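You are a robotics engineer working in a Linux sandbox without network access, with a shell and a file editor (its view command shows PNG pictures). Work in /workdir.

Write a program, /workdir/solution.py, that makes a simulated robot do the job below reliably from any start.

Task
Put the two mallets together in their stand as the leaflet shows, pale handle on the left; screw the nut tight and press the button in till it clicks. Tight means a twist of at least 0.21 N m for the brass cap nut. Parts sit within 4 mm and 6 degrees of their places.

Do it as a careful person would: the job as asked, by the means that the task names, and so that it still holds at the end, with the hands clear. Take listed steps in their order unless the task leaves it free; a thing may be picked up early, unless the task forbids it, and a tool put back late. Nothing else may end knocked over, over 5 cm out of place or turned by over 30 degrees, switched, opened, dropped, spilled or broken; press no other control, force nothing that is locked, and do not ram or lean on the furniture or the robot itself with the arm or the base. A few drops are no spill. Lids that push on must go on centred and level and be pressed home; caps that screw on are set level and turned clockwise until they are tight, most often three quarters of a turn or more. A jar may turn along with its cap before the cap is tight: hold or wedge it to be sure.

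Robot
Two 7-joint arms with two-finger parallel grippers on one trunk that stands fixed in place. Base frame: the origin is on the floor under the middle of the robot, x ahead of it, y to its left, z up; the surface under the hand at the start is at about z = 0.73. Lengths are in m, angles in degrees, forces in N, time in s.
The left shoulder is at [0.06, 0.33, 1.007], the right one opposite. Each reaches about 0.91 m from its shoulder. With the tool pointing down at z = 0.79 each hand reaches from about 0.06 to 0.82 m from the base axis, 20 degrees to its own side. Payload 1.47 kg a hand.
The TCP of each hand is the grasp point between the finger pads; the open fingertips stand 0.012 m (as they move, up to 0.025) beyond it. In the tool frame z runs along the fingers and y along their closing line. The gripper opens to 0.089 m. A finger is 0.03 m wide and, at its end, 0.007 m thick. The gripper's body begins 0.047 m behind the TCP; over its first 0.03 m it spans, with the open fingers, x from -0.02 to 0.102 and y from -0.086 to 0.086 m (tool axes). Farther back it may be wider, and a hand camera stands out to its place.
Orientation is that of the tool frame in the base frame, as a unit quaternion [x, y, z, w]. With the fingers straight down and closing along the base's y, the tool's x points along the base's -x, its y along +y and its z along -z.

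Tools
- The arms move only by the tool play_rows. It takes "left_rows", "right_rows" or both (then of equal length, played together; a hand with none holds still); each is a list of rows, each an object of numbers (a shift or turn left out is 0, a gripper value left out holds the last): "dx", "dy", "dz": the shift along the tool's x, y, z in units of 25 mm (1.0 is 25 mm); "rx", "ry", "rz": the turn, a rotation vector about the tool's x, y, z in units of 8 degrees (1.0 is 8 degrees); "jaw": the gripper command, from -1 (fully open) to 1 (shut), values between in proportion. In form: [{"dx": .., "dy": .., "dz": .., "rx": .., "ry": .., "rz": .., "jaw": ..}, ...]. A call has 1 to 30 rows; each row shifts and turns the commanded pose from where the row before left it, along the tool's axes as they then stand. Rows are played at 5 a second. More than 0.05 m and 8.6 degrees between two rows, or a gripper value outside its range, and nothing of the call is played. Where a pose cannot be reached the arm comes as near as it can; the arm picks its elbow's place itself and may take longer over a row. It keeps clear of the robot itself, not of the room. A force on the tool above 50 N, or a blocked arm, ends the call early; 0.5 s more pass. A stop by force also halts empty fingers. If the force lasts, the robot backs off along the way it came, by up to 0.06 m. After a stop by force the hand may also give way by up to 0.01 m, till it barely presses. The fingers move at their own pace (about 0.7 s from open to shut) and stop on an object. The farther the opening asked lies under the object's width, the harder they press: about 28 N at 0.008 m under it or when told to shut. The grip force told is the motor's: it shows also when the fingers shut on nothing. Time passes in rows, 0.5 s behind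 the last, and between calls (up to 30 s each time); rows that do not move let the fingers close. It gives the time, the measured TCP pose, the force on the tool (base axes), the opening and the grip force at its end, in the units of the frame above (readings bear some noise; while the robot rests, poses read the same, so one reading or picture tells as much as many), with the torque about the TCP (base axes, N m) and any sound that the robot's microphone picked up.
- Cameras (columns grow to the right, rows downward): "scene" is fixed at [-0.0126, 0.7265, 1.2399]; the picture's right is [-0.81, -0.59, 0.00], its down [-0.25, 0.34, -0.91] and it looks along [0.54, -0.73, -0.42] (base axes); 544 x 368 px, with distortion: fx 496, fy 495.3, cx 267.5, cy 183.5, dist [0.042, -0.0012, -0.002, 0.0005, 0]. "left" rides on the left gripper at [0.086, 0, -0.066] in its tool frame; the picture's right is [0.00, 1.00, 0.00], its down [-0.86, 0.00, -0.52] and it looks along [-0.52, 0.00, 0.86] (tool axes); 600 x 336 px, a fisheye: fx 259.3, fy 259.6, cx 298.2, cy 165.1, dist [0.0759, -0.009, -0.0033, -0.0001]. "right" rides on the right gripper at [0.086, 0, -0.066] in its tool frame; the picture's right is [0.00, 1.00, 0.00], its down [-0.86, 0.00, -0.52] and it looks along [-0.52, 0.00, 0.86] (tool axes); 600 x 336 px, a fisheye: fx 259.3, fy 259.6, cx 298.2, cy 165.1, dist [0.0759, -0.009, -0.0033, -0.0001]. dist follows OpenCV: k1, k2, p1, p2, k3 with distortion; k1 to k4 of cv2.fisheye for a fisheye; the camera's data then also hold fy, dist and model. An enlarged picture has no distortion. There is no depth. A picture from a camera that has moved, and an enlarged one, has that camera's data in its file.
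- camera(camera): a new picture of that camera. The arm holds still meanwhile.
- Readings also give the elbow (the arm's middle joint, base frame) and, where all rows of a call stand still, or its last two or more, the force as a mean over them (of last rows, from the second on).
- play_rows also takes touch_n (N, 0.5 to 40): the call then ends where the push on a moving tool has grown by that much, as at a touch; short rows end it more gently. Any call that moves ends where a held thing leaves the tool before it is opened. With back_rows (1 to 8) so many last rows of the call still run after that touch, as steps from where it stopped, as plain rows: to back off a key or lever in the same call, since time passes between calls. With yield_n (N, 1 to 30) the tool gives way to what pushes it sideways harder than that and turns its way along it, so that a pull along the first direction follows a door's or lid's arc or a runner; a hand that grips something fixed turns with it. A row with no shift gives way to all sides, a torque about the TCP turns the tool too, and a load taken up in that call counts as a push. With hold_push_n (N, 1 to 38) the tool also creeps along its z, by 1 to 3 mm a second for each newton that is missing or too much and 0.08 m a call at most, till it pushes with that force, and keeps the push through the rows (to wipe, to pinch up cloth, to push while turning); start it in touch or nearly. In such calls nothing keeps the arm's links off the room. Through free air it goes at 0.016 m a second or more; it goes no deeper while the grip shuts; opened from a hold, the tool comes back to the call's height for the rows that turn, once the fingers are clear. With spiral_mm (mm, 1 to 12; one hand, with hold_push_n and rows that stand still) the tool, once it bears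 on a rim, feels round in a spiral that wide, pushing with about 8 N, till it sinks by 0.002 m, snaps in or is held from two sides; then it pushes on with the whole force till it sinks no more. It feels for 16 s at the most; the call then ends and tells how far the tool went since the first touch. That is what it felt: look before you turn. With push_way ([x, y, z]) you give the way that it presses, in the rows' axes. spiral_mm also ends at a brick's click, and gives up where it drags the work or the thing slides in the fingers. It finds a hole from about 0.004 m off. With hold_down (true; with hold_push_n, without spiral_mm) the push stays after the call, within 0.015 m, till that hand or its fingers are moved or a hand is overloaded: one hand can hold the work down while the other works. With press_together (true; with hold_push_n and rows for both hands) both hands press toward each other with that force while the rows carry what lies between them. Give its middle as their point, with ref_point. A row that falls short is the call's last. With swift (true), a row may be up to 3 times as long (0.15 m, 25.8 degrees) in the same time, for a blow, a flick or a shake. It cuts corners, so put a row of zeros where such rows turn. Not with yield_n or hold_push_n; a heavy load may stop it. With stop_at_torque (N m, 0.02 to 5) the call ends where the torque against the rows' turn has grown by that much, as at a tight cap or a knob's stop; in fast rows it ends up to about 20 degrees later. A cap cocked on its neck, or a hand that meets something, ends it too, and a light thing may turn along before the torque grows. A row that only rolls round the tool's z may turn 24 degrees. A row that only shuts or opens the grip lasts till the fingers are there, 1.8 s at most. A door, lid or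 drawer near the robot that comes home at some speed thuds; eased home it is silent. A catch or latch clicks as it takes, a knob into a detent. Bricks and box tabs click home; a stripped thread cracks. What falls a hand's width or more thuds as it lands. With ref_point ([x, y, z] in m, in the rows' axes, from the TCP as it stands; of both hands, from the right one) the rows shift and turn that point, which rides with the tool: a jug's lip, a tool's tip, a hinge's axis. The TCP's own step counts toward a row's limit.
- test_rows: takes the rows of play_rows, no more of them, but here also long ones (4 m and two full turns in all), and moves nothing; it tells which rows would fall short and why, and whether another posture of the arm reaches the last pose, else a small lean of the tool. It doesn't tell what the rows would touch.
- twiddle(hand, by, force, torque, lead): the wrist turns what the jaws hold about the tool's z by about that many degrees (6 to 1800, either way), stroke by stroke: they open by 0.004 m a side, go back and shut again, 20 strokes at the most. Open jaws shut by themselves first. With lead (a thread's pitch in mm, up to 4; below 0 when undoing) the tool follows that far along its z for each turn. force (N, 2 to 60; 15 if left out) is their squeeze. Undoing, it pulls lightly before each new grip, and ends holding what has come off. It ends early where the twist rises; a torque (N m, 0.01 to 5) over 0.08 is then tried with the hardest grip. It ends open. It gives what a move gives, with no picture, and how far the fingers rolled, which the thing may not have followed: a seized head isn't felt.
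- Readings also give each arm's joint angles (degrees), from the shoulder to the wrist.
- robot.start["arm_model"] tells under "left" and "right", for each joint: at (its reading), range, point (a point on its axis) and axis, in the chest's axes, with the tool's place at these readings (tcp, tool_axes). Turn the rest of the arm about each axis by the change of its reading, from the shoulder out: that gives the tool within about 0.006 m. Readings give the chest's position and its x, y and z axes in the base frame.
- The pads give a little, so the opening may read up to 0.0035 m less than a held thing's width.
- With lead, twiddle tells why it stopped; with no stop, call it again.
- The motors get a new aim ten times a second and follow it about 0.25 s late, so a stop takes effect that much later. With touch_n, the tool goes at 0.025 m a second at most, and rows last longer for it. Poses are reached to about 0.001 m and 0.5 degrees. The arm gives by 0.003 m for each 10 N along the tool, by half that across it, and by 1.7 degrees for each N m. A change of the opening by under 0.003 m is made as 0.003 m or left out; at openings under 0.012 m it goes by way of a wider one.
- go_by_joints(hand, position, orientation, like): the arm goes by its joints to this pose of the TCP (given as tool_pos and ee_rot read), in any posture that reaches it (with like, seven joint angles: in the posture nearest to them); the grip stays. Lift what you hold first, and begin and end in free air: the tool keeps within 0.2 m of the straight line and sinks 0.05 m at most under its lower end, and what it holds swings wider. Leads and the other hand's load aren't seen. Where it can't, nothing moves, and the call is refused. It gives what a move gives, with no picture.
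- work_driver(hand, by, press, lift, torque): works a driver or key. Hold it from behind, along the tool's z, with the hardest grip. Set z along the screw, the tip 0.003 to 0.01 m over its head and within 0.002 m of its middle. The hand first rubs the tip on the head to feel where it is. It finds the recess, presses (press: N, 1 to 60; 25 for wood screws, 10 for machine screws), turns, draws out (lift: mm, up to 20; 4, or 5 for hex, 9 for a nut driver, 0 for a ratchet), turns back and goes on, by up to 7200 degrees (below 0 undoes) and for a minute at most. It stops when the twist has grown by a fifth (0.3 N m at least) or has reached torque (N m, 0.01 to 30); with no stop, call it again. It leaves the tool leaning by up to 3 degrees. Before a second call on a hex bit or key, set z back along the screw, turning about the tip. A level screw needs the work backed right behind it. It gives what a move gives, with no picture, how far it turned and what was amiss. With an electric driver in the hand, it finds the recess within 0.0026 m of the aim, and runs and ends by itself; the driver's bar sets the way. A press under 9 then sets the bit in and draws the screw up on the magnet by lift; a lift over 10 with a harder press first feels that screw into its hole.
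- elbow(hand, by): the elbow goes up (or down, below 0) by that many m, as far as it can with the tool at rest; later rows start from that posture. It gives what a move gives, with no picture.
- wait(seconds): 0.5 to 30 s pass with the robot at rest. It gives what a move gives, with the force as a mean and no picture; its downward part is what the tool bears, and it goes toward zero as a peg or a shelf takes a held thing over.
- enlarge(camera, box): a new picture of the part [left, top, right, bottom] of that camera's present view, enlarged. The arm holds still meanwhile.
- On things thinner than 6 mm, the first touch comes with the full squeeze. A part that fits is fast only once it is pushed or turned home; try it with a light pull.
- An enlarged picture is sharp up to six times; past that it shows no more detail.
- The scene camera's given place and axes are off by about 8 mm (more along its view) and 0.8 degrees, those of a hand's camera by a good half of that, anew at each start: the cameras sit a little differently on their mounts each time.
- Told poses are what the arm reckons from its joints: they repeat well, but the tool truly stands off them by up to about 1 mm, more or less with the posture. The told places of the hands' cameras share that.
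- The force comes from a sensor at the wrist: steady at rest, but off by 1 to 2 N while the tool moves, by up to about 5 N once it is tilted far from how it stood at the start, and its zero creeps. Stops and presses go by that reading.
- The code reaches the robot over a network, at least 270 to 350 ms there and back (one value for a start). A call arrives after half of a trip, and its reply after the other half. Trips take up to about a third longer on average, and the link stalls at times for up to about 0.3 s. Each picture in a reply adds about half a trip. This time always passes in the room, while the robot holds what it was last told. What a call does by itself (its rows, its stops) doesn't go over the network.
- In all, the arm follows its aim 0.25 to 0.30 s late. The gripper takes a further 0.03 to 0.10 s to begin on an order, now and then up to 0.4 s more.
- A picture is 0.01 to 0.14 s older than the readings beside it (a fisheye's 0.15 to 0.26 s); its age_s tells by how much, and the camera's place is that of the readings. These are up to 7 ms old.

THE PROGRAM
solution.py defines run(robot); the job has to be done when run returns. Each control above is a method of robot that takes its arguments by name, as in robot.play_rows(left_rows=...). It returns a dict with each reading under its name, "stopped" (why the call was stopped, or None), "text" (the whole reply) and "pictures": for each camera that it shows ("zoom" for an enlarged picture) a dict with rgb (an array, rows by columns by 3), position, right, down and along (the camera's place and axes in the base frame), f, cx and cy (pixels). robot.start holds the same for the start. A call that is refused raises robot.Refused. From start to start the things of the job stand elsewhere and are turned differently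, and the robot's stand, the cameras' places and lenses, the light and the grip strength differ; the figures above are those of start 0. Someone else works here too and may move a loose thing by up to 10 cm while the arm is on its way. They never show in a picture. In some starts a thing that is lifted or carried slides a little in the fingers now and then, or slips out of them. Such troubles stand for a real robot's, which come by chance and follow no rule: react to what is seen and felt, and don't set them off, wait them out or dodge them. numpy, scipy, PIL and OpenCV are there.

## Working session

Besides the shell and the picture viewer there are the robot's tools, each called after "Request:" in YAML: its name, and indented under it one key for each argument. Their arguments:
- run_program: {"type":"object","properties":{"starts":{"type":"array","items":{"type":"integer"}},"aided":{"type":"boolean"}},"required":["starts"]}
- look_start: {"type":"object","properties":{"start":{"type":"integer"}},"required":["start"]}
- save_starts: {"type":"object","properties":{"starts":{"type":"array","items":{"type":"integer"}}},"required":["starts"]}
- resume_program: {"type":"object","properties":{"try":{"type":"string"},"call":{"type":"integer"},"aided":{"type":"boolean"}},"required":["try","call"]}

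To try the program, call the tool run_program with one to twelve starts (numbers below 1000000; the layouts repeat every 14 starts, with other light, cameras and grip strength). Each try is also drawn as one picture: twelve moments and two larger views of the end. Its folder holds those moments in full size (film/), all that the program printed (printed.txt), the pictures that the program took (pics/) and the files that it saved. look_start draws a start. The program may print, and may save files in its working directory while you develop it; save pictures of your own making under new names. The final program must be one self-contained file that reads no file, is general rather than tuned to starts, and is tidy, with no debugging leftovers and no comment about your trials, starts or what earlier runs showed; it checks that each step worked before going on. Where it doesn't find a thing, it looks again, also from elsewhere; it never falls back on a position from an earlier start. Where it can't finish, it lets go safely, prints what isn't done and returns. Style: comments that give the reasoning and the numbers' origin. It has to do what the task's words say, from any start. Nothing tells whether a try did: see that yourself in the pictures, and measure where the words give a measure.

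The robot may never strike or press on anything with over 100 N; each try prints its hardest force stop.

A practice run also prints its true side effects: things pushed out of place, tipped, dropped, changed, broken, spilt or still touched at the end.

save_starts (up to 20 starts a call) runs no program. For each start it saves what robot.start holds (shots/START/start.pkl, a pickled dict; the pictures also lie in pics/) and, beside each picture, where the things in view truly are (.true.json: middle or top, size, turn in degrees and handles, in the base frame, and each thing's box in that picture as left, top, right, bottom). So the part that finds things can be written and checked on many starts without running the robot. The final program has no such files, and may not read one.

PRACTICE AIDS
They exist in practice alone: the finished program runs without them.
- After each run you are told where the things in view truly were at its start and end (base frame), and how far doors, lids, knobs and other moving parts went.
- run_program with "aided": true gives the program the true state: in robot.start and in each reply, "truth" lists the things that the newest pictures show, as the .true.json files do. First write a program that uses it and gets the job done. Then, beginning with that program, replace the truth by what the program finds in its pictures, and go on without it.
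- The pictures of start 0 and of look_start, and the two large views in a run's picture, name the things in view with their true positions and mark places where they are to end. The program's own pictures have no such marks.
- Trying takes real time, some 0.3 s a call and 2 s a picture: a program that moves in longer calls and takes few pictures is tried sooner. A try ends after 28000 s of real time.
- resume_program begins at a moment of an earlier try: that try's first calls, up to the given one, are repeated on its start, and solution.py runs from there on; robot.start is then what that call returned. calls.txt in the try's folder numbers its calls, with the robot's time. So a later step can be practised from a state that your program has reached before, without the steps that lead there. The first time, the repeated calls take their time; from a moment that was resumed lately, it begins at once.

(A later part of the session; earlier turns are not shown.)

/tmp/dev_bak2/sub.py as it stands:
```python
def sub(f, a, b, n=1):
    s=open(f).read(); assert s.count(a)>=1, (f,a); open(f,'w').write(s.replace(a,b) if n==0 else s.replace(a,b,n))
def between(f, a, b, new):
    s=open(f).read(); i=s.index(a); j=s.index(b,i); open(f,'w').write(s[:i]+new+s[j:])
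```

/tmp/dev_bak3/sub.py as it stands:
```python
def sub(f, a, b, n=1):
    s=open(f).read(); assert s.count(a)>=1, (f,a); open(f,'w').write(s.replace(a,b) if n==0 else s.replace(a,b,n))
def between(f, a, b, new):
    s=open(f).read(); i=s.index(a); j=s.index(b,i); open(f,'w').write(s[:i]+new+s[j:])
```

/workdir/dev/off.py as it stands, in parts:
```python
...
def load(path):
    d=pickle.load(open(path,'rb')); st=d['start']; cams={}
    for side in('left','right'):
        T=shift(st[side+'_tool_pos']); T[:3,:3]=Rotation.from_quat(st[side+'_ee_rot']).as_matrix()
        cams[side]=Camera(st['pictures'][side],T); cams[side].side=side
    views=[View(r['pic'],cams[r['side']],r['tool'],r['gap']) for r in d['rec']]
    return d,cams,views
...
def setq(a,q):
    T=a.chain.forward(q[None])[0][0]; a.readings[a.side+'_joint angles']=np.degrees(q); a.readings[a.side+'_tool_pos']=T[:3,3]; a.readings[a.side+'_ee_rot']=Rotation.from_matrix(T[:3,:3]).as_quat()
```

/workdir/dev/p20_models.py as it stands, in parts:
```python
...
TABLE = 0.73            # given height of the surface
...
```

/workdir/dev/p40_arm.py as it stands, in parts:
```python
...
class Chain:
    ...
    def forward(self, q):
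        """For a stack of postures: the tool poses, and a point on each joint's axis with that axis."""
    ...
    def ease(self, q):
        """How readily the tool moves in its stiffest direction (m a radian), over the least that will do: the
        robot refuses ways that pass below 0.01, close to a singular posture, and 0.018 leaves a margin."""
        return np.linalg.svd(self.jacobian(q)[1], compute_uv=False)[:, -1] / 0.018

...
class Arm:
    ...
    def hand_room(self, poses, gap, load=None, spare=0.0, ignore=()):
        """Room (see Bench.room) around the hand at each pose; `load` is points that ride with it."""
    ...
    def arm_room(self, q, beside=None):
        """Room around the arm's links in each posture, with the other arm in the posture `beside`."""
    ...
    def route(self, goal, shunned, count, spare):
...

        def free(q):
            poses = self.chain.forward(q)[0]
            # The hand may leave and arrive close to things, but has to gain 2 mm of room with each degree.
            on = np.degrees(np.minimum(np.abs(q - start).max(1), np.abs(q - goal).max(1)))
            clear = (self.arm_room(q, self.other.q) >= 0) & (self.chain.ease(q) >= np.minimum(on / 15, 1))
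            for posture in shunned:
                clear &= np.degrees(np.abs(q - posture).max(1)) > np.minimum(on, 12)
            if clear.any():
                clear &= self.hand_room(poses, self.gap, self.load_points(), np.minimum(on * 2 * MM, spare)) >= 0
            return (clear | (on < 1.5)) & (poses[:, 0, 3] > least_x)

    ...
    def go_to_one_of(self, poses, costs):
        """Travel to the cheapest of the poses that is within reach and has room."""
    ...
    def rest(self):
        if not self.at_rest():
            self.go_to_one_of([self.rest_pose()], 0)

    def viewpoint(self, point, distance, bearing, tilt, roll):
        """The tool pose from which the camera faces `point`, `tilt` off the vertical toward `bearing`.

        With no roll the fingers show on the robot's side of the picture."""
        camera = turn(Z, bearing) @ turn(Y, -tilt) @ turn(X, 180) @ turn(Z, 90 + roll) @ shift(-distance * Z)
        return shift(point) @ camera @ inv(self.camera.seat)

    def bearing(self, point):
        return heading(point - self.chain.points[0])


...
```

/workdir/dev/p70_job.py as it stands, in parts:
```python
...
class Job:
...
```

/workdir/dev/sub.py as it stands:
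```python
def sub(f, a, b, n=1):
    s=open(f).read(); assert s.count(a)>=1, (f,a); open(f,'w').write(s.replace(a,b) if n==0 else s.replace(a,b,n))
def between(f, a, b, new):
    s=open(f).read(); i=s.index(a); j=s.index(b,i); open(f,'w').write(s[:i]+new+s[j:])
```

Request:
run_program:
  starts: [14,15,16,17,18,20]
  aided: true

```text
start 14: the program ran to its end; ended at 1046 s after 395 calls; force stops 0; side effects: none; picture: runs/026_start14/film.png
truly, at the start (base frame, m): pale studded handle middle [0.548, 0.295, 0.758], turned -116.0 degrees; brass ferrule middle [0.52, -0.163, 0.757], turned -85.0 degrees; dark tapered head middle [0.509, -0.011, 0.767], turned -11.0 degrees; brown bored handle middle [0.562, 0.366, 0.758], turned -116.0 degrees; brass ferrule middle [0.525, -0.213, 0.757], turned -85.0 degrees; pale cross head middle [0.691, -0.347, 0.753], turned -173.0 degrees; brass cap nut middle [0.529, -0.26, 0.758], turned -85.0 degrees; dark wooden button middle [0.452, -0.213, 0.742], turned 68.0 degrees; fittings block middle [0.527, -0.235, 0.74], turned -85.0 degrees; pale segment middle [0.475, -0.519, 0.741], turned -80.0 degrees; pale segment middle [0.547, -0.519, 0.741], turned -82.0 degrees; pale segment middle [0.475, -0.597, 0.741], turned -106.0 degrees; red segment middle [0.547, -0.597, 0.741], turned -115.0 degrees; mallet leaflet middle [0.792, -0.021, 0.863], turned -96.0 degrees
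truly, at the end (base frame, m): pale studded handle middle [0.625, 0.129, 0.847], turned -30.0 degrees; brass ferrule middle [0.625, 0.129, 0.865], turned -84.0 degrees; dark tapered head middle [0.509, -0.011, 0.767], turned -11.0 degrees; brown bored handle middle [0.624, 0.01, 0.828], turned -45.0 degrees; brass ferrule middle [0.569, -0.227, 0.746], turned -99.0 degrees; pale cross head middle [0.691, -0.347, 0.753], turned -173.0 degrees; brass cap nut middle [0.529, -0.26, 0.758], turned -85.0 degrees; dark wooden button middle [0.452, -0.213, 0.742], turned 68.0 degrees; handle cradle middle [0.528, 0.344, 0.741], turned -116.0 degrees; pale segment middle [0.475, -0.519, 0.741], turned -80.0 degrees; fittings block middle [0.527, -0.235, 0.74], turned -85.0 degrees; pale segment middle [0.547, -0.519, 0.741], turned -82.0 degrees; pale segment middle [0.475, -0.597, 0.741], turned -106.0 degrees; red segment middle [0.547, -0.597, 0.741], turned -115.0 degrees
Setback: (injected) the pale handle slipped.
Setback: (injected) the brown handle slipped.
Setback: the brown handle slipped out of the fingers.
Setback: (injected) the first ferrule slipped.
Setback: the first ferrule is not where it was seen.
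Setback: the second ferrule was not found.
Setback: the second ferrule was not found.
Setback: the second ferrule was not found.
Setback: the second ferrule was not found.
Not done: second ferrule, dark head, cap nut, cross head, button.
calls 395 time 1046.3 cpu 453

start 15: the program ran to its end; ended at 1430 s after 572 calls; force stops 0; side effects: none; picture: runs/026_start15/film.png
truly, at the start (base frame, m): pale studded handle middle [0.589, 0.324, 0.758], turned -55.0 degrees; brass ferrule middle [0.516, -0.127, 0.757], turned -85.0 degrees; dark tapered head middle [0.444, 0.007, 0.767], turned -95.0 degrees; brown bored handle middle [0.534, 0.37, 0.758], turned -55.0 degrees; brass ferrule middle [0.52, -0.177, 0.757], turned -85.0 degrees; pale cross head middle [0.695, -0.049, 0.753], turned -75.0 degrees; brass cap nut middle [0.524, -0.224, 0.758], turned -85.0 degrees; dark wooden button middle [0.748, -0.169, 0.742], turned -90.0 degrees; fittings block middle [0.522, -0.199, 0.74], turned -85.0 degrees; handle cradle middle [0.537, 0.33, 0.741], turned -55.0 degrees; pale segment middle [0.475, -0.519, 0.741], turned -80.0 degrees
truly, at the end (base frame, m): pale studded handle middle [0.626, 0.13, 0.847], turned 95.0 degrees; brass ferrule middle [0.625, 0.01, 0.865], turned -64.0 degrees; dark tapered head middle [0.626, 0.13, 0.909], turned 3.0 degrees; brown bored handle middle [0.625, 0.01, 0.828], turned -45.0 degrees; brass ferrule middle [0.625, 0.13, 0.865], turned -96.0 degrees; pale cross head middle [0.625, 0.01, 0.895], turned -90.0 degrees; brass cap nut middle [0.626, 0.13, 0.955], turned -103.0 degrees; dark wooden button middle [0.625, 0.01, 0.918], turned -91.0 degrees; handle cradle middle [0.537,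 0.331, 0.741], turned -54.0 degrees; pale segment middle [0.475, -0.519, 0.741], turned -80.0 degrees; fittings block middle [0.522, -0.199, 0.74], turned -85.0 degrees; pale segment middle [0.547, -0.519, 0.741], turned -82.0 degrees; pale segment middle [0.475, -0.597, 0.741], turned -106.0 degrees; red segment middle [0.547, -0.597, 0.741], turned -115.0 degrees
Setback: (injected) the pale handle slipped.
Setback: (injected) the brown handle slipped.
Setback: (injected) the second ferrule slipped.
Setback: (injected) the dark head slipped.
Setback: the right arm refused a call: row 8 steps farther than a row can; nothing moved.
Setback: the pale handle does not show as it should.
Setback: (injected) the cross head slipped.
Both mallets stand assembled; the nut is tight, the button in.
calls 571 time 1430.0 cpu 335

start 16: the program ran to its end; ended at 36 s after 2 calls; force stops 0; side effects: none; picture: runs/026_start16/film.png
truly, at the start (base frame, m): pale studded handle middle [0.67, 0.266, 0.758], turned -106.0 degrees; brass ferrule middle [0.599, -0.171, 0.757], turned -82.0 degrees; dark tapered head middle [0.612, 0.005, 0.767], turned -70.0 degrees; brown bored handle middle [0.671, 0.338, 0.758], turned -106.0 degrees; brass ferrule middle [0.606, -0.22, 0.757], turned -82.0 degrees; pale cross head middle [0.746, -0.287, 0.753], turned -54.0 degrees; brass cap nut middle [0.612, -0.267, 0.758], turned -82.0 degrees; dark wooden button middle [0.536, -0.437, 0.742], turned -2.0 degrees; fittings block middle [0.609, -0.242, 0.74], turned -82.0 degrees; pale segment middle [0.597, -0.569, 0.741], turned -82.0 degrees; pale segment middle [0.525, -0.569, 0.741], turned -80.0 degrees; mallet leaflet middle [0.902, 0.024, 0.863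], turned -87.0 degrees
truly, at the end (base frame, m): pale studded handle middle [0.67, 0.266, 0.758], turned -106.0 degrees; brass ferrule middle [0.599, -0.171, 0.757], turned -82.0 degrees; dark tapered head middle [0.612, 0.005, 0.767], turned -70.0 degrees; brown bored handle middle [0.671, 0.338, 0.758], turned -106.0 degrees; brass ferrule middle [0.606, -0.22, 0.757], turned -82.0 degrees; pale cross head middle [0.746, -0.287, 0.753], turned -54.0 degrees; brass cap nut middle [0.612, -0.267, 0.758], turned -82.0 degrees; dark wooden button middle [0.536, -0.437, 0.742], turned -2.0 degrees; fittings block middle [0.609, -0.242, 0.74], turned -82.0 degrees; pale segment middle [0.597, -0.569, 0.741], turned -82.0 degrees; pale segment middle [0.525, -0.569, 0.741], turned -80.0 degrees; handle cradle middle [0.642, 0.31, 0.741], turned -106.0 degrees; mallet leaflet middle [0.902, 0.024, 0.863], turned -87.0 degrees
Setback: the right arm finds no free way.
Setback: the right arm finds no free way.
Setback: the right arm finds no free way.
Setback: the right arm finds no free way.
Setback: the right arm finds no free way.
Setback: the right arm finds no free way.
Setback: the right arm finds no free way.
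Setback: the right arm finds no free way.
Setback: the right arm finds no free way.
Setback: the right arm finds no free way.
Setback: the right arm finds no free way.
Setback: the right arm finds no free way.
Not done: pale handle, brown handle, first ferrule, second ferrule, dark head, cap nut, cross head, button.
calls 2 time 35.5 cpu 37

start 17: the program ran to its end; ended at 1587 s after 596 calls; force stops 0; side effects: none; picture: runs/026_start17/film.png
truly, at the start (base frame, m): pale studded handle middle [0.535, 0.274, 0.758], turned -119.0 degrees; brass ferrule middle [0.529, -0.132, 0.757], turned -89.0 degrees; dark tapered head middle [0.439, -0.287, 0.767], turned -33.0 degrees; brown bored handle middle [0.553, 0.345, 0.758], turned -119.0 degrees; brass ferrule middle [0.529, -0.182, 0.757], turned -89.0 degrees; pale cross head middle [0.641, -0.188, 0.753], turned 153.0 degrees; brass cap nut middle [0.529, -0.229, 0.758], turned -89.0 degrees; dark wooden button middle [0.495, -0.385, 0.742], turned 5.0 degrees; fittings block middle [0.529, -0.204, 0.74], turned -89.0 degrees; handle cradle middle [0.518, 0.324, 0.741], turned -119.0 degrees; pale segment middle [0.475, -0.519, 0.741], turned -80.0 degrees
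truly, at the end (base frame, m): pale studded handle middle [0.625, 0.13, 0.847], turned -13.0 degrees; brass ferrule middle [0.625, 0.01, 0.865], turned -89.0 degrees; dark tapered head middle [0.625, 0.13, 0.909], turned 86.0 degrees; brown bored handle middle [0.625, 0.01, 0.828], turned -45.0 degrees; brass ferrule middle [0.625, 0.13, 0.865], turned 81.0 degrees; pale cross head middle [0.641, -0.188, 0.753], turned 153.0 degrees; brass cap nut middle [0.574, -0.137, 0.745], turned 136.0 degrees; dark wooden button middle [0.495, -0.385, 0.742], turned 5.0 degrees; handle cradle middle [0.518, 0.324, 0.741], turned -119.0 degrees; pale segment middle [0.475, -0.519, 0.741], turned -80.0 degrees; fittings block middle [0.529, -0.204, 0.74], turned -89.0 degrees; pale segment middle [0.547, -0.519, 0.741], turned -82.0 degrees; pale segment middle [0.475, -0.597, 0.741], turned -106.0 degrees; red segment middle [0.547, -0.597, 0.741], turned -115.0 degrees
Setback: (injected) the pale handle slipped.
Setback: (injected) the brown handle slipped.
Setback: (injected) the first ferrule slipped.
Setback: (injected) the dark head slipped.
Setback: the dark head is not where it was seen.
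Setback: the cap nut slipped out of the fingers.
Setback: no arm can bring the cap nut to its place.
Setback: no arm can bring the cap nut to its place.
Setback: no arm can bring the cap nut to its place.
Setback: no arm can bring the cap nut to its place.
Setback: no arm can bring the cap nut to its place.
Setback: no arm can bring the cap nut to its place.
Setback: no arm can bring the cap nut to its place.
Setback: no arm can bring the cap nut to its place.
Setback: no arm can bring the cap nut to its place.
Setback: no arm can bring the cap nut to its place.
Setback: no arm can bring the cap nut to its place.
Not done: cap nut, cross head, button.
calls 596 time 1587.2 cpu 644

start 18: the program ran to its end; ended at 917 s after 362 calls; force stops 0; side effects: carver head on the floor; picture: runs/026_start18/film.png
truly, at the start (base frame, m): pale studded handle middle [0.532, 0.348, 0.758], turned -91.0 degrees; brass ferrule middle [0.621, -0.121, 0.757], turned -114.0 degrees; dark tapered head middle [0.713, -0.173, 0.767], turned -48.0 degrees; brown bored handle middle [0.514, 0.418, 0.758], turned -91.0 degrees; brass ferrule middle [0.6, -0.167, 0.757], turned -114.0 degrees; pale cross head middle [0.459, -0.022, 0.753], turned 65.0 degrees; brass cap nut middle [0.581, -0.21, 0.758], turned -114.0 degrees; dark wooden button middle [0.546, 0.012, 0.742], turned 24.0 degrees; fittings block middle [0.591, -0.187, 0.74], turned -114.0 degrees; pale segment middle [0.475, -0.469, 0.741], turned -80.0 degrees; handle cradle middle [0.493, 0.383, 0.741], turned -91.0 degrees; pale segment middle [0.547, -0.469, 0.741], turned -82.0 degrees; pale segment middle [0.475, -0.547, 0.741], turned -106.0 degrees
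truly, at the end (base frame, m): pale studded handle middle [0.625, 0.18, 0.847], turned -77.0 degrees; brass ferrule middle [0.625, 0.179, 0.865], turned -137.0 degrees; dark tapered head middle [0.275, -0.047, 0.026], turned 180.0 degrees; brown bored handle middle [0.625, 0.06, 0.828], turned -54.0 degrees; brass ferrule middle [0.625, 0.06, 0.865], turned -117.0 degrees; pale cross head middle [0.459, -0.022, 0.753], turned 65.0 degrees; brass cap nut middle [0.581, -0.21, 0.758], turned -114.0 degrees; dark wooden button middle [0.546, 0.012, 0.742], turned 24.0 degrees; handle cradle middle [0.493, 0.384, 0.741], turned -90.0 degrees; pale segment middle [0.475, -0.469, 0.741], turned -80.0 degrees; pale segment middle [0.547, -0.469, 0.741], turned -82.0 degrees; pale segment middle [0.475, -0.547, 0.741], turned -106.0 degrees; red segment middle [0.547, -0.547, 0.741], turned -115.0 degrees; dark segment middle [0.475, -0.625, 0.741], turned -91.0 degrees; fittings block middle [0.591, -0.187, 0.74], turned -114.0 degrees
Setback: (injected) the pale handle slipped.
Setback: the left arm finds no free way.
Setback: (injected) the brown handle slipped.
Setback: (injected) the first ferrule slipped.
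Setback: (injected) the dark head slipped.
Setback: the dark head was not found.
Setback: the dark head was not found.
Setback: the dark head was not found.
Setback: the dark head was not found.
Not done: dark head, cap nut, cross head, button.
calls 362 time 916.9 cpu 346

start 20: the program ran to its end; ended at 919 s after 373 calls; force stops 0; side effects: carver head on the floor; picture: runs/026_start20/film.png
truly, at the start (base frame, m): pale studded handle middle [0.693, 0.235, 0.758], turned -121.0 degrees; brass ferrule middle [0.619, -0.212, 0.757], turned -107.0 degrees; dark tapered head middle [0.555, -0.067, 0.767], turned 78.0 degrees; brown bored handle middle [0.713, 0.305, 0.758], turned -121.0 degrees; brass ferrule middle [0.604, -0.259, 0.757], turned -107.0 degrees; pale cross head middle [0.487, -0.318, 0.753], turned 99.0 degrees; brass cap nut middle [0.59, -0.304, 0.758], turned -107.0 degrees; dark wooden button middle [0.658, -0.102, 0.75], turned -86.0 degrees; fittings block middle [0.598, -0.28, 0.74], turned -107.0 degrees; handle cradle middle [0.677, 0.286, 0.741], turned -121.0 degrees; pale segment middle [0.525, -0.569, 0.741], turned -80.0 degrees; pale segment middle [0.597, -0.569, 0.741], turned -82.0 degrees
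truly, at the end (base frame, m): pale studded handle middle [0.675, 0.08, 0.847], turned -135.0 degrees; brass ferrule middle [0.675, 0.08, 0.865], turned -167.0 degrees; dark tapered head middle [0.316, 0.008, 0.026], turned -105.0 degrees; brown bored handle middle [0.675, -0.04, 0.828], turned -109.0 degrees; brass ferrule middle [0.675, -0.04, 0.865], turned -106.0 degrees; pale cross head middle [0.487, -0.318, 0.753], turned 99.0 degrees; brass cap nut middle [0.59, -0.304, 0.758], turned -107.0 degrees; dark wooden button middle [0.543, 0.056, 0.742], turned -86.0 degrees; fittings block middle [0.598, -0.28, 0.74], turned -107.0 degrees; pale segment middle [0.525, -0.569, 0.741], turned -80.0 degrees; pale segment middle [0.597, -0.569, 0.741], turned -82.0 degrees
Setback: (injected) the pale handle slipped.
Setback: (injected) the brown handle slipped.
Setback: (injected) the second ferrule slipped.
Setback: (injected) the dark head slipped.
Setback: the dark head was not found.
Setback: the dark head was not found.
Setback: the dark head was not found.
Setback: the dark head was not found.
Not done: dark head, cap nut, cross head, button.
calls 372 time 919.0 cpu 313
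```

```bash
cd /workdir; head -12 runs/026_start16/log.txt | cut -c1-200; python3 - <<'E'
import pickle,glob,numpy as np
for f in sorted(glob.glob('/workdir/shots/*/start.pkl'),key=lambda f:int(f.split('/')[-2])):
    s=pickle.load(open(f,'rb')); print(f.split('/')[-2],np.round(s['left_tool_pos'],2),np.round(s['right_tool_pos'],2),np.round(s['left_ee_rot'],2),np.round(s['right_ee_rot'],2),np.round(s['chest position'],3))
E
grep -h "INJECTED" runs/026*/log.txt | cut -c1-90; grep -h -B3 "finds no free" runs/026_start18/log.txt | cut -c1-200 | head
```

```text
[0 0s cpu1] > attempt
[0 0s cpu1] > survey
[0 0s cpu2]    ROUTE right [ -53.   41.   85.   96.  -41.   82. -143.] [ -5. -53.  -2. 149.   1.  64.  -7.] 30 0.025 False 0.4s
[0 0s cpu3]    ROUTE right [ -53.   41.   85.   96.  -41.   82. -143.] [ -5. -53.  -2. 149.   1.  64.  -7.] 60 0.025 False 0.7s
[0 0s cpu3]    ROUTE right [ -53.   41.   85.   96.  -41.   82. -143.] [ -5. -53.  -2. 149.   1.  64.  -7.] 60 0.015 False 0.6s
[0 0s cpu4]    ROUTE right [ -53.   41.   85.   96.  -41.   82. -143.] [ -5. -53.  -2. 149.   1.  64.  -7.] 90 0.006 False 1.1s
[0 0s cpu4] < SETBACK survey the right arm finds no free way
[0 0s cpu4] > attempt
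[0 0s cpu4] > survey
[0 0s cpu5]    ROUTE right [ -53.   41.   85.   96.  -41.   82. -143.] [ -5. -53.  -2. 149.   1.  64.  -7.] 30 0.025 False 0.3s
[0 0s cpu5]    ROUTE right [ -53.   41.   85.   96.  -41.   82. -143.] [ -5. -53.  -2. 149.   1.  64.  -7.] 60 0.025 False 0.7s
[0 0s cpu6]    ROUTE right [ -53.   41.   85.   96.  -41.   82. -143.] [ -5. -53.  -2. 149.   1.  64.  -7.] 60 0.015 False 0.4s
0 [0.44 0.15 1.02] [ 0.42 -0.2   1.07] [0. 1. 0. 0.] [ 0.  1. -0.  0.] [0.    0.    1.007]
1 [0.44 0.14 1.06] [ 0.37 -0.13  1.08] [ 0.  1.  0. -0.] [0. 1. 0. 0.] [0.    0.    1.007]
2 [0.42 0.19 1.04] [ 0.43 -0.18  1.08] [0. 1. 0. 0.] [0. 1. 0. 0.] [-0.     0.     1.007]
3 [0.45 0.11 1.04] [ 0.43 -0.31  1.02] [0. 1. 0. 0.] [ 0.  1. -0.  0.] [ 0.    -0.     1.007]
4 [0.43 0.18 1.02] [ 0.47 -0.27  1.01] [0. 1. 0. 0.] [0. 1. 0. 0.] [0.    0.    1.007]
5 [0.43 0.17 1.02] [ 0.47 -0.26  1.02] [0. 1. 0. 0.] [0. 1. 0. 0.] [ 0.    -0.     1.007]
6 [0.44 0.16 1.04] [ 0.4  -0.23  1.08] [0. 1. 0. 0.] [-0.  1.  0.  0.] [-0.    -0.     1.007]
7 [0.42 0.19 1.01] [ 0.36 -0.15  1.09] [0. 1. 0. 0.] [0. 1. 0. 0.] [-0.     0.     1.007]
8 [0.44 0.28 0.99] [ 0.45 -0.09  1.01] [0. 1. 0. 0.] [0. 1. 0. 0.] [ 0.    -0.     1.007]
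9 [0.44 0.13 0.99] [ 0.46 -0.3   1.02] [0. 1. 0. 0.] [ 0.  1. -0.  0.] [0.    0.    1.007]
10 [0.42 0.2  1.09] [ 0.36 -0.15  1.09] [ 0.  1. -0.  0.] [ 0.  1. -0.  0.] [ 0.    -0.     1.007]
11 [0.41 0.21 1.09] [ 0.43 -0.16  0.99] [0. 1. 0. 0.] [-0.  1.  0.  0.] [-0.     0.     1.007]
12 [0.43 0.3  1.05] [ 0.49 -0.11  1.05] [0. 1. 0. 0.] [0. 1. 0. 0.] [-0.     0.     1.007]
13 [0.46 0.23 1.01] [ 0.43 -0.18  1.06] [ 0.  1. -0.  0.] [0. 1. 0. 0.] [ 0.    -0.     1.007]
14 [0.38 0.11 1.09] [ 0.49 -0.27  0.99] [0. 1. 0. 0.] [0. 1. 0. 0.] [0.    0.    1.007]
15 [0.43 0.17 1.05] [ 0.43 -0.17  1.02] [0. 1. 0. 0.] [ 0.  1.  0. -0.] [-0.     0.     1.007]
16 [0.38 0.11 1.08] [ 0.59 -0.24  0.99] [0. 1. 0. 0.] [0. 1. 0. 0.] [ 0.    -0.     1.007]
17 [0.45 0.12 1.04] [ 0.38 -0.26  1.07] [ 0.  1. -0.  0.] [0. 1. 0. 0.] [ 0.    -0.     1.007]
18 [0.43 0.16 1.07] [ 0.41 -0.21  1.02] [0. 1. 0. 0.] [ 0.  1.  0. -0.] [ 0.    -0.     1.007]
19 [0.45 0.1  1.06] [ 0.43 -0.18  1.07] [0. 1. 0. 0.] [0. 1. 0. 0.] [-0.     0.     1.007]
20 [0.44 0.15 1.01] [ 0.42 -0.3   1.01] [0. 1. 0. 0.] [0. 1. 0. 0.] [0.    0.    1.007]
21 [0.42 0.19 1.05] [ 0.5  -0.19  0.99] [0. 1. 0. 0.] [ 0.  1. -0.  0.] [ 0.    -0.     1.007]
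22 [0.4  0.29 1.07] [ 0.44 -0.15  0.99] [0. 1. 0. 0.] [-0.  1.  0.  0.] [-0.     0.     1.007]
23 [0.49 0.09 1.08] [ 0.41 -0.21  1.08] [0. 1. 0. 0.] [ 0.  1.  0. -0.] [0.    0.    1.007]
24 [0.4  0.23 1.07] [ 0.43 -0.17  1.07] [0. 1. 0. 0.] [ 0.  1. -0.  0.] [0.    0.    1.007]
25 [0.48 0.24 1.  ] [ 0.46 -0.66  1.09] [0. 1. 0. 0.] [0. 1. 0. 0.] [ 0.    -0.     1.007]
26 [0.46 0.31 1.  ] [ 0.45 -0.11  1.01] [0. 1. 0. 0.] [ 0.  1. -0.  0.] [-0.    -0.     1.007]
27 [0.49 0.22 1.  ] [ 0.44 -0.13  1.02] [0. 1. 0. 0.] [0. 1. 0. 0.] [-0.    -0.     1.007]
[50 125s cpu46]    EVENT INJECTED pale handle [0.5477 0.2957 0.8177]
[105 252s cpu91]    EVENT INJECTED brown handle [0.5603 0.3669 0.817 ]
[198 492s cpu179]    EVENT INJECTED first ferrule [ 0.5432 -0.228   1.0429]
[48 125s cpu47]    EVENT INJECTED pale handle [0.6724 0.2938 1.1051]
[106 259s cpu98]    EVENT INJECTED brown handle [0.6252 0.0096 0.8818]
[163 375s cpu128]    EVENT INJECTED second ferrule [0.6253 0.0097 0.9293]
[197 451s cpu148]    EVENT INJECTED dark head [0.5905 0.1655 1.0047]
[445 1159s cpu266]    EVENT INJECTED cross head [ 0.6963 -0.0497  0.8196]
[54 137s cpu50]    EVENT INJECTED pale handle [0.6259 0.1302 0.8933]
[81 204s cpu73]    EVENT INJECTED brown handle [0.554  0.3451 0.8181]
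[145 348s cpu116]    EVENT INJECTED first ferrule [0.5487 0.0273 1.0023]
[232 540s cpu171]    EVENT INJECTED dark head [0.684  0.0717 1.0576]
[49 126s cpu50]    EVENT INJECTED pale handle [0.5507 0.2796 0.8386]
[111 279s cpu105]    EVENT INJECTED brown handle [0.6248 0.0589 0.874 ]
[140 346s cpu126]    EVENT INJECTED first ferrule [ 0.6198 -0.1245  0.8176]
[224 531s cpu176]    EVENT INJECTED dark head [0.5746 0.1595 1.1045]
[82 189s cpu63]    EVENT INJECTED pale handle [0.6743 0.0779 0.9002]
[122 288s cpu93]    EVENT INJECTED brown handle [ 0.674  -0.0403  0.8809]
[182 410s cpu120]    EVENT INJECTED second ferrule [ 0.6746 -0.0404  0.9296]
[217 490s cpu141]    EVENT INJECTED dark head [0.6355 0.1146 1.0899]
[53 133s cpu53]    ROUTE left [ 20.  32.  -0.  95. -36.  77.  64.] [  58.    6.    0.  143. -103.   78.  150.] 60 0.025 False 1.8s
[53 133s cpu54]    ROUTE left [ 20.  32.  -0.  95. -36.  77.  64.] [  58.    6.    0.  143. -103.   78.  150.] 60 0.015 False 1.8s
[53 133s cpu57]    ROUTE left [ 20.  32.  -0.  95. -36.  77.  64.] [  58.    6.    0.  143. -103.   78.  150.] 90 0.006 False 2.6s
[53 133s cpu57] < SETBACK inspect the left arm finds no free way
```

```bash
cd /workdir/dev; cat > t36.py <<'E'
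from off import *
for n in sys.argv[1:]:
    st=pickle.load(open(f'/workdir/shots/{n}/start.pkl','rb'))
    class R: start=st
    job=Job(R); out=[n]
    for a in (job.right,job.left):
        q=a.q[None]; T=a.chain.forward(q)[0]
        out.append(f'{a.side[0]} {np.round(np.degrees(a.q)).astype(int)} arm {a.arm_room(q)[0]:.1f} both {a.arm_room(q,a.other.q)[0]:.1f} hand {a.hand_room(T,a.gap)[0]:.1f} ease {a.chain.ease(q)[0]:.1f}')
        legs=[]
        def swing(q,T,a=a): legs.append(q); setq(a,q); return True
        a.swing=swing
        try:
            a.rest() if a is job.right else a.go_to_one_of([a.viewpoint(np.array([.62,.12,TABLE]),.43,a.bearing(np.array([.62,.12,TABLE])),t,0) for t in (0,10,20)],np.arange(3.))
            out.append(f'legs {len(legs)} |')
        except Setback as e: out.append('FAIL |')
    print(*out,flush=True)
E
OMP_NUM_THREADS=1 timeout 560 python3 t36.py 16 25 14 12 21 3 | cut -c1-220
```

```text
16 r [ -53   41   85   96  -41   82 -143] arm -0.5 both -0.5 hand 1.0 ease 5.0 FAIL | l [  61  -20  -21  117   -7   82 -138] arm 1.0 both 1.0 hand 1.0 ease 7.0 legs 1 |
25 r [-26   8 -15  87   2  85 139] arm 1.0 both 1.0 hand 1.0 ease 5.3 legs 1 | l [  91  -28  -67  120  -27   74 -145] arm 1.0 both 1.0 hand 1.0 ease 4.9 legs 2 |
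14 r [  78  -19  -63  121  -18   69 -157] arm 1.0 both 1.0 hand 1.0 ease 4.3 legs 2 | l [  52  -19  -14  115   -4   84 -141] arm 1.0 both 1.0 hand 1.0 ease 7.1 legs 1 |
12 r [  22    1    5  101    0   78 -152] arm 1.0 both 1.0 hand 1.0 ease 6.3 legs 1 | l [  55  -28  -40  124  -18   79 -158] arm 1.0 both 1.0 hand 1.0 ease 6.6 legs 1 |
21 r [ -69   27   99  114  -28   73 -140] arm 1.0 both 1.0 hand 1.0 ease 4.1 legs 2 | l [  38  -19  -15  122   -5   77 -155] arm 1.0 both 1.0 hand 1.0 ease 7.3 legs 1 |
3 r [-65 -38  53 127  30  80 155] arm 1.0 both 1.0 hand 1.0 ease 6.5 legs 1 | l [  27   -6    2  112    0   74 -151] arm 1.0 both 1.0 hand 1.0 ease 6.9 legs 1 |
```

Request:
save_starts:
  starts: [100,101,102,103,104,105,106,107,108,109,110,111,112,113,114,115,116,117,118,119]

```text
shots/100: start.pkl, pics/000_scene.true.json, pics/000_right.true.json, pics/000_left.true.json
shots/101: start.pkl, pics/000_scene.true.json, pics/000_right.true.json, pics/000_left.true.json
shots/102: start.pkl, pics/000_scene.true.json, pics/000_right.true.json, pics/000_left.true.json
shots/103: start.pkl, pics/000_scene.true.json, pics/000_right.true.json, pics/000_left.true.json
shots/104: start.pkl, pics/000_scene.true.json, pics/000_right.true.json, pics/000_left.true.json
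shots/105: start.pkl, pics/000_scene.true.json, pics/000_right.true.json, pics/000_left.true.json
shots/106: start.pkl, pics/000_scene.true.json, pics/000_right.true.json, pics/000_left.true.json
shots/107: start.pkl, pics/000_scene.true.json, pics/000_right.true.json, pics/000_left.true.json
shots/108: start.pkl, pics/000_scene.true.json, pics/000_right.true.json, pics/000_left.true.json
shots/109: start.pkl, pics/000_scene.true.json, pics/000_right.true.json, pics/000_left.true.json
shots/110: start.pkl, pics/000_scene.true.json, pics/000_right.true.json, pics/000_left.true.json
shots/111: start.pkl, pics/000_scene.true.json, pics/000_right.true.json, pics/000_left.true.json
shots/112: start.pkl, pics/000_scene.true.json, pics/000_right.true.json, pics/000_left.true.json
shots/113: start.pkl, pics/000_scene.true.json, pics/000_right.true.json, pics/000_left.true.json
shots/114: start.pkl, pics/000_scene.true.json, pics/000_right.true.json, pics/000_left.true.json
shots/115: start.pkl, pics/000_scene.true.json, pics/000_right.true.json, pics/000_left.true.json
shots/116: start.pkl, pics/000_scene.true.json, pics/000_right.true.json, pics/000_left.true.json
shots/117: start.pkl, pics/000_scene.true.json, pics/000_right.true.json, pics/000_left.true.json
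shots/118: start.pkl, pics/000_scene.true.json, pics/000_right.true.json, pics/000_left.true.json
shots/119: start.pkl, pics/000_scene.true.json, pics/000_right.true.json, pics/000_left.true.json
```

Request:
save_starts:
  starts: [120,121,122,123,124,125,126,127,128,129,130,131,132,133,134,135,136,137,138,139]

```text
shots/120: start.pkl, pics/000_scene.true.json, pics/000_right.true.json, pics/000_left.true.json
shots/121: start.pkl, pics/000_scene.true.json, pics/000_right.true.json, pics/000_left.true.json
shots/122: start.pkl, pics/000_scene.true.json, pics/000_right.true.json, pics/000_left.true.json
shots/123: start.pkl, pics/000_scene.true.json, pics/000_right.true.json, pics/000_left.true.json
shots/124: start.pkl, pics/000_scene.true.json, pics/000_right.true.json, pics/000_left.true.json
shots/125: start.pkl, pics/000_scene.true.json, pics/000_right.true.json, pics/000_left.true.json
shots/126: start.pkl, pics/000_scene.true.json, pics/000_right.true.json, pics/000_left.true.json
shots/127: start.pkl, pics/000_scene.true.json, pics/000_right.true.json, pics/000_left.true.json
shots/128: start.pkl, pics/000_scene.true.json, pics/000_right.true.json, pics/000_left.true.json
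shots/129: start.pkl, pics/000_scene.true.json, pics/000_right.true.json, pics/000_left.true.json
shots/130: start.pkl, pics/000_scene.true.json, pics/000_right.true.json, pics/000_left.true.json
shots/131: start.pkl, pics/000_scene.true.json, pics/000_right.true.json, pics/000_left.true.json
shots/132: start.pkl, pics/000_scene.true.json, pics/000_right.true.json, pics/000_left.true.json
shots/133: start.pkl, pics/000_scene.true.json, pics/000_right.true.json, pics/000_left.true.json
shots/134: start.pkl, pics/000_scene.true.json, pics/000_right.true.json, pics/000_left.true.json
shots/135: start.pkl, pics/000_scene.true.json, pics/000_right.true.json, pics/000_left.true.json
shots/136: start.pkl, pics/000_scene.true.json, pics/000_right.true.json, pics/000_left.true.json
shots/137: start.pkl, pics/000_scene.true.json, pics/000_right.true.json, pics/000_left.true.json
shots/138: start.pkl, pics/000_scene.true.json, pics/000_right.true.json, pics/000_left.true.json
shots/139: start.pkl, pics/000_scene.true.json, pics/000_right.true.json, pics/000_left.true.json
```

```bash
cd /workdir/dev; python3 - <<'E'
from sub import *
f='p40_arm.py'
sub(f,'''        def free(q):
            poses = self.chain.forward(q)[0]
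''','''        # An arm that begins nearer to something than it should has 25 degrees in which to get clear.
        owed = 1.2 * min(self.arm_room(start[None], self.other.q)[0], 0)

        def free(q):
            poses, left = self.chain.forward(q)[0], np.maximum(1 - np.degrees(np.abs(q - start).max(1)) / 25, 0)
''')
sub(f,"clear = (self.arm_room(q, self.other.q) >= 0) &","clear = (self.arm_room(q, self.other.q) >= owed * left) &")
E
OMP_NUM_THREADS=1 timeout 570 python3 t36.py 16 $(seq 100 139) | sed 's/ arm 1.0 both 1.0 hand 1.0//g; s/  */ /g' | cut -c1-170
```

```text
16 r [ -53 41 85 96 -41 82 -143] arm -0.5 both -0.5 hand 1.0 ease 5.0 legs 2 | l [ 61 -20 -21 117 -7 82 -138] ease 7.0 legs 1 |
100 r [ 82 -30 -49 122 -23 80 -138] ease 6.1 legs 2 | l [ 27 -6 2 121 0 66 -152] ease 7.2 legs 1 |
101 r [ 81 -30 -47 118 -22 84 -139] ease 6.2 legs 2 | l [ 27 -6 2 110 0 76 -151] ease 6.8 legs 1 |
102 r [ 83 -26 -48 114 -19 84 -140] ease 5.7 legs 2 | l [ 39 -19 -15 125 -5 74 -155] ease 7.4 legs 1 |
103 r [ 79 -35 -47 126 -25 81 -138] ease 6.6 legs 2 | l [ 39 -17 -15 124 -5 73 -154] ease 7.3 legs 1 |
104 r [ 80 -33 -48 126 -24 78 -138] ease 6.4 legs 2 | l [ 41 -7 -12 112 -2 76 -150] ease 6.8 legs 1 |
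105 r [ 82 -30 -49 121 -22 80 -138] ease 6.0 legs 2 | l [ 40 -14 -14 115 -3 78 -153] ease 7.0 legs 1 |
106 r [ 38 -11 1 114 0 77 -141] ease 7.1 legs 1 | l [ 58 -38 -32 123 -19 91 -148] ease 7.5 legs 1 |
107 r [ 74 -43 -43 128 -28 87 -139] ease 7.3 legs 2 | l [ 61 -23 -22 119 -9 83 -138] ease 7.1 legs 1 |
108 r [ 43 -8 -13 114 -2 74 -150] ease 6.8 legs 1 | l [ 39 -17 -14 115 -4 81 -154] ease 7.1 legs 1 |
109 r [ 61 -21 -22 117 -8 82 -138] ease 7.0 legs 1 | l [ 38 -21 -16 123 -6 77 -156] ease 7.4 legs 1 |
110 r [ 5 4 22 109 -2 68 -152] ease 6.2 legs 1 | l [ 52 -28 -17 121 -8 86 -142] ease 7.5 legs 1 |
111 r [ 33 -6 -4 116 0 71 -150] ease 7.0 legs 1 | l [ 59 -29 -36 117 -16 87 -153] ease 6.6 legs 1 |
112 r [ 78 -36 -44 120 -24 88 -139] ease 6.7 legs 2 | l [ 40 -12 -13 114 -3 79 -152] ease 6.9 legs 1 |
113 r [ 82 -24 -49 120 -19 77 -140] ease 5.7 legs 2 | l [ 37 -23 -15 118 -6 84 -157] ease 7.3 legs 1 |
114 r [ 82 -28 -49 122 -21 78 -139] ease 6.0 legs 2 | l [ 40 -14 -14 117 -3 77 -153] ease 7.0 legs 1 |
115 r [ 113 -42 -88 102 -43 82 -147] arm 0.4 both 0.4 hand 1.0 ease 5.3 legs 2 | l [ 33 -6 -3 115 0 70 -150] ease 7.0 legs 1 |
116 r [ 80 -33 -46 121 -23 84 -139] ease 6.4 legs 2 | l [ 93 -27 -69 120 -26 72 -145] ease 4.6 legs 2 |
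117 r [ 80 -33 -48 126 -24 79 -138] ease 6.4 legs 2 | l [ 41 -8 -12 113 -2 75 -150] ease 6.8 legs 1 |
118 r [ 63 -30 -25 122 -12 86 -138] ease 7.4 legs 1 | l [ 14 3 15 109 -1 69 -151] ease 6.4 legs 1 |
119 r [ 79 -36 -48 127 -26 80 -138] ease 6.6 legs 2 | l [ 39 -13 -14 126 -3 67 -153] ease 7.3 legs 1 |
120 r [ 58 -10 -29 119 -5 70 -148] ease 6.4 legs 1 | l [ 91 -29 -68 122 -28 72 -145] ease 4.9 legs 2 |
121 r [ 78 -37 -43 117 -24 91 -139] ease 6.7 legs 2 | l [ 41 -10 -13 118 -2 71 -151] ease 7.0 legs 1 |
122 r [ 47 -9 -18 115 -3 74 -150] ease 6.8 legs 1 | l [ 37 -24 -16 124 -6 79 -157] ease 7.5 legs 1 |
123 r [ -55 41 83 94 -41 82 -147] arm -0.9 both -0.9 hand 1.0 ease 4.9 legs 2 | l [ 79 -23 -60 121 -21 72 -152] ease 4.8 legs 1 |
124 r [ 61 -22 -22 118 -8 83 -139] ease 7.1 legs 1 | l [ 35 -28 -16 124 -7 83 -158] ease 7.6 legs 1 |
125 r [ 21 -2 5 108 0 74 -154] ease 6.6 legs 1 | l [ 40 -15 -14 118 -4 77 -153] ease 7.1 legs 1 |
126 r [ 79 -34 -46 121 -23 85 -139] ease 6.5 legs 2 | l [ 61 -24 -22 117 -9 85 -139] ease 7.1 legs 1 |
127 r [ 112 -39 -87 101 -39 83 -149] arm 0.5 both 0.5 hand 1.0 ease 5.0 legs 2 | l [ 39 -12 -14 126 -3 66 -153] ease 7.3 legs 1 |
128 r [ 83 -28 -49 118 -21 82 -139] ease 5.9 legs 2 | l [ 63 -11 -32 111 -6 78 -148] ease 6.1 legs 1 |
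129 r [ 76 -38 -44 124 -26 86 -139] ease 6.9 legs 2 | l [ 40 -11 -13 125 -3 66 -152] ease 7.2 legs 1 |
130 r [ 83 -20 -51 119 -16 74 -141] ease 5.3 legs 2 | l [ 75 -21 -45 123 -16 72 -143] ease 5.8 legs 1 |
131 r [ 117 -44 -89 96 -44 86 -148] arm -0.4 both -0.4 hand 1.0 ease 5.2 legs 3 | l [ 57 -10 -27 113 -5 76 -148] ease 6.4 legs 1 |
132 r [ 77 -39 -42 119 -25 92 -139] ease 6.9 legs 2 | l [ 41 -8 -12 117 -2 71 -150] ease 7.0 legs 1 |
133 r [ 95 -46 -54 112 -36 98 -134] ease 6.6 legs 2 | l [ 38 -22 -16 124 -6 78 -156] ease 7.4 legs 1 |
134 r [ 60 -24 -22 119 -9 84 -139] ease 7.2 legs 1 | l [ 32 -23 -18 130 -7 71 -163] ease 7.5 legs 1 |
135 r [ 74 -45 -40 122 -27 95 -139] ease 7.4 legs 2 | l [ 27 -4 3 115 0 69 -150] ease 7.0 legs 1 |
136 r [ 83 -22 -51 122 -18 74 -140] ease 5.5 legs 2 | l [ 38 -20 -16 125 -6 74 -155] ease 7.4 legs 1 |
137 r [ 82 -29 -47 116 -21 85 -139] ease 6.0 legs 2 | l [ 39 -15 -14 123 -4 72 -153] ease 7.3 legs 1 |
138 r [ 46 -16 -8 112 -2 84 -142] ease 7.1 legs 1 | l [ 82 -40 -48 125 -29 85 -135] ease 6.8 legs 1 |
139 r [ 48 -16 -10 115 -3 81 -141] ease 7.1 legs 1 | l [ 52 -28 -17 121 -8 86 -142] ease 7.5 legs 1 |
```

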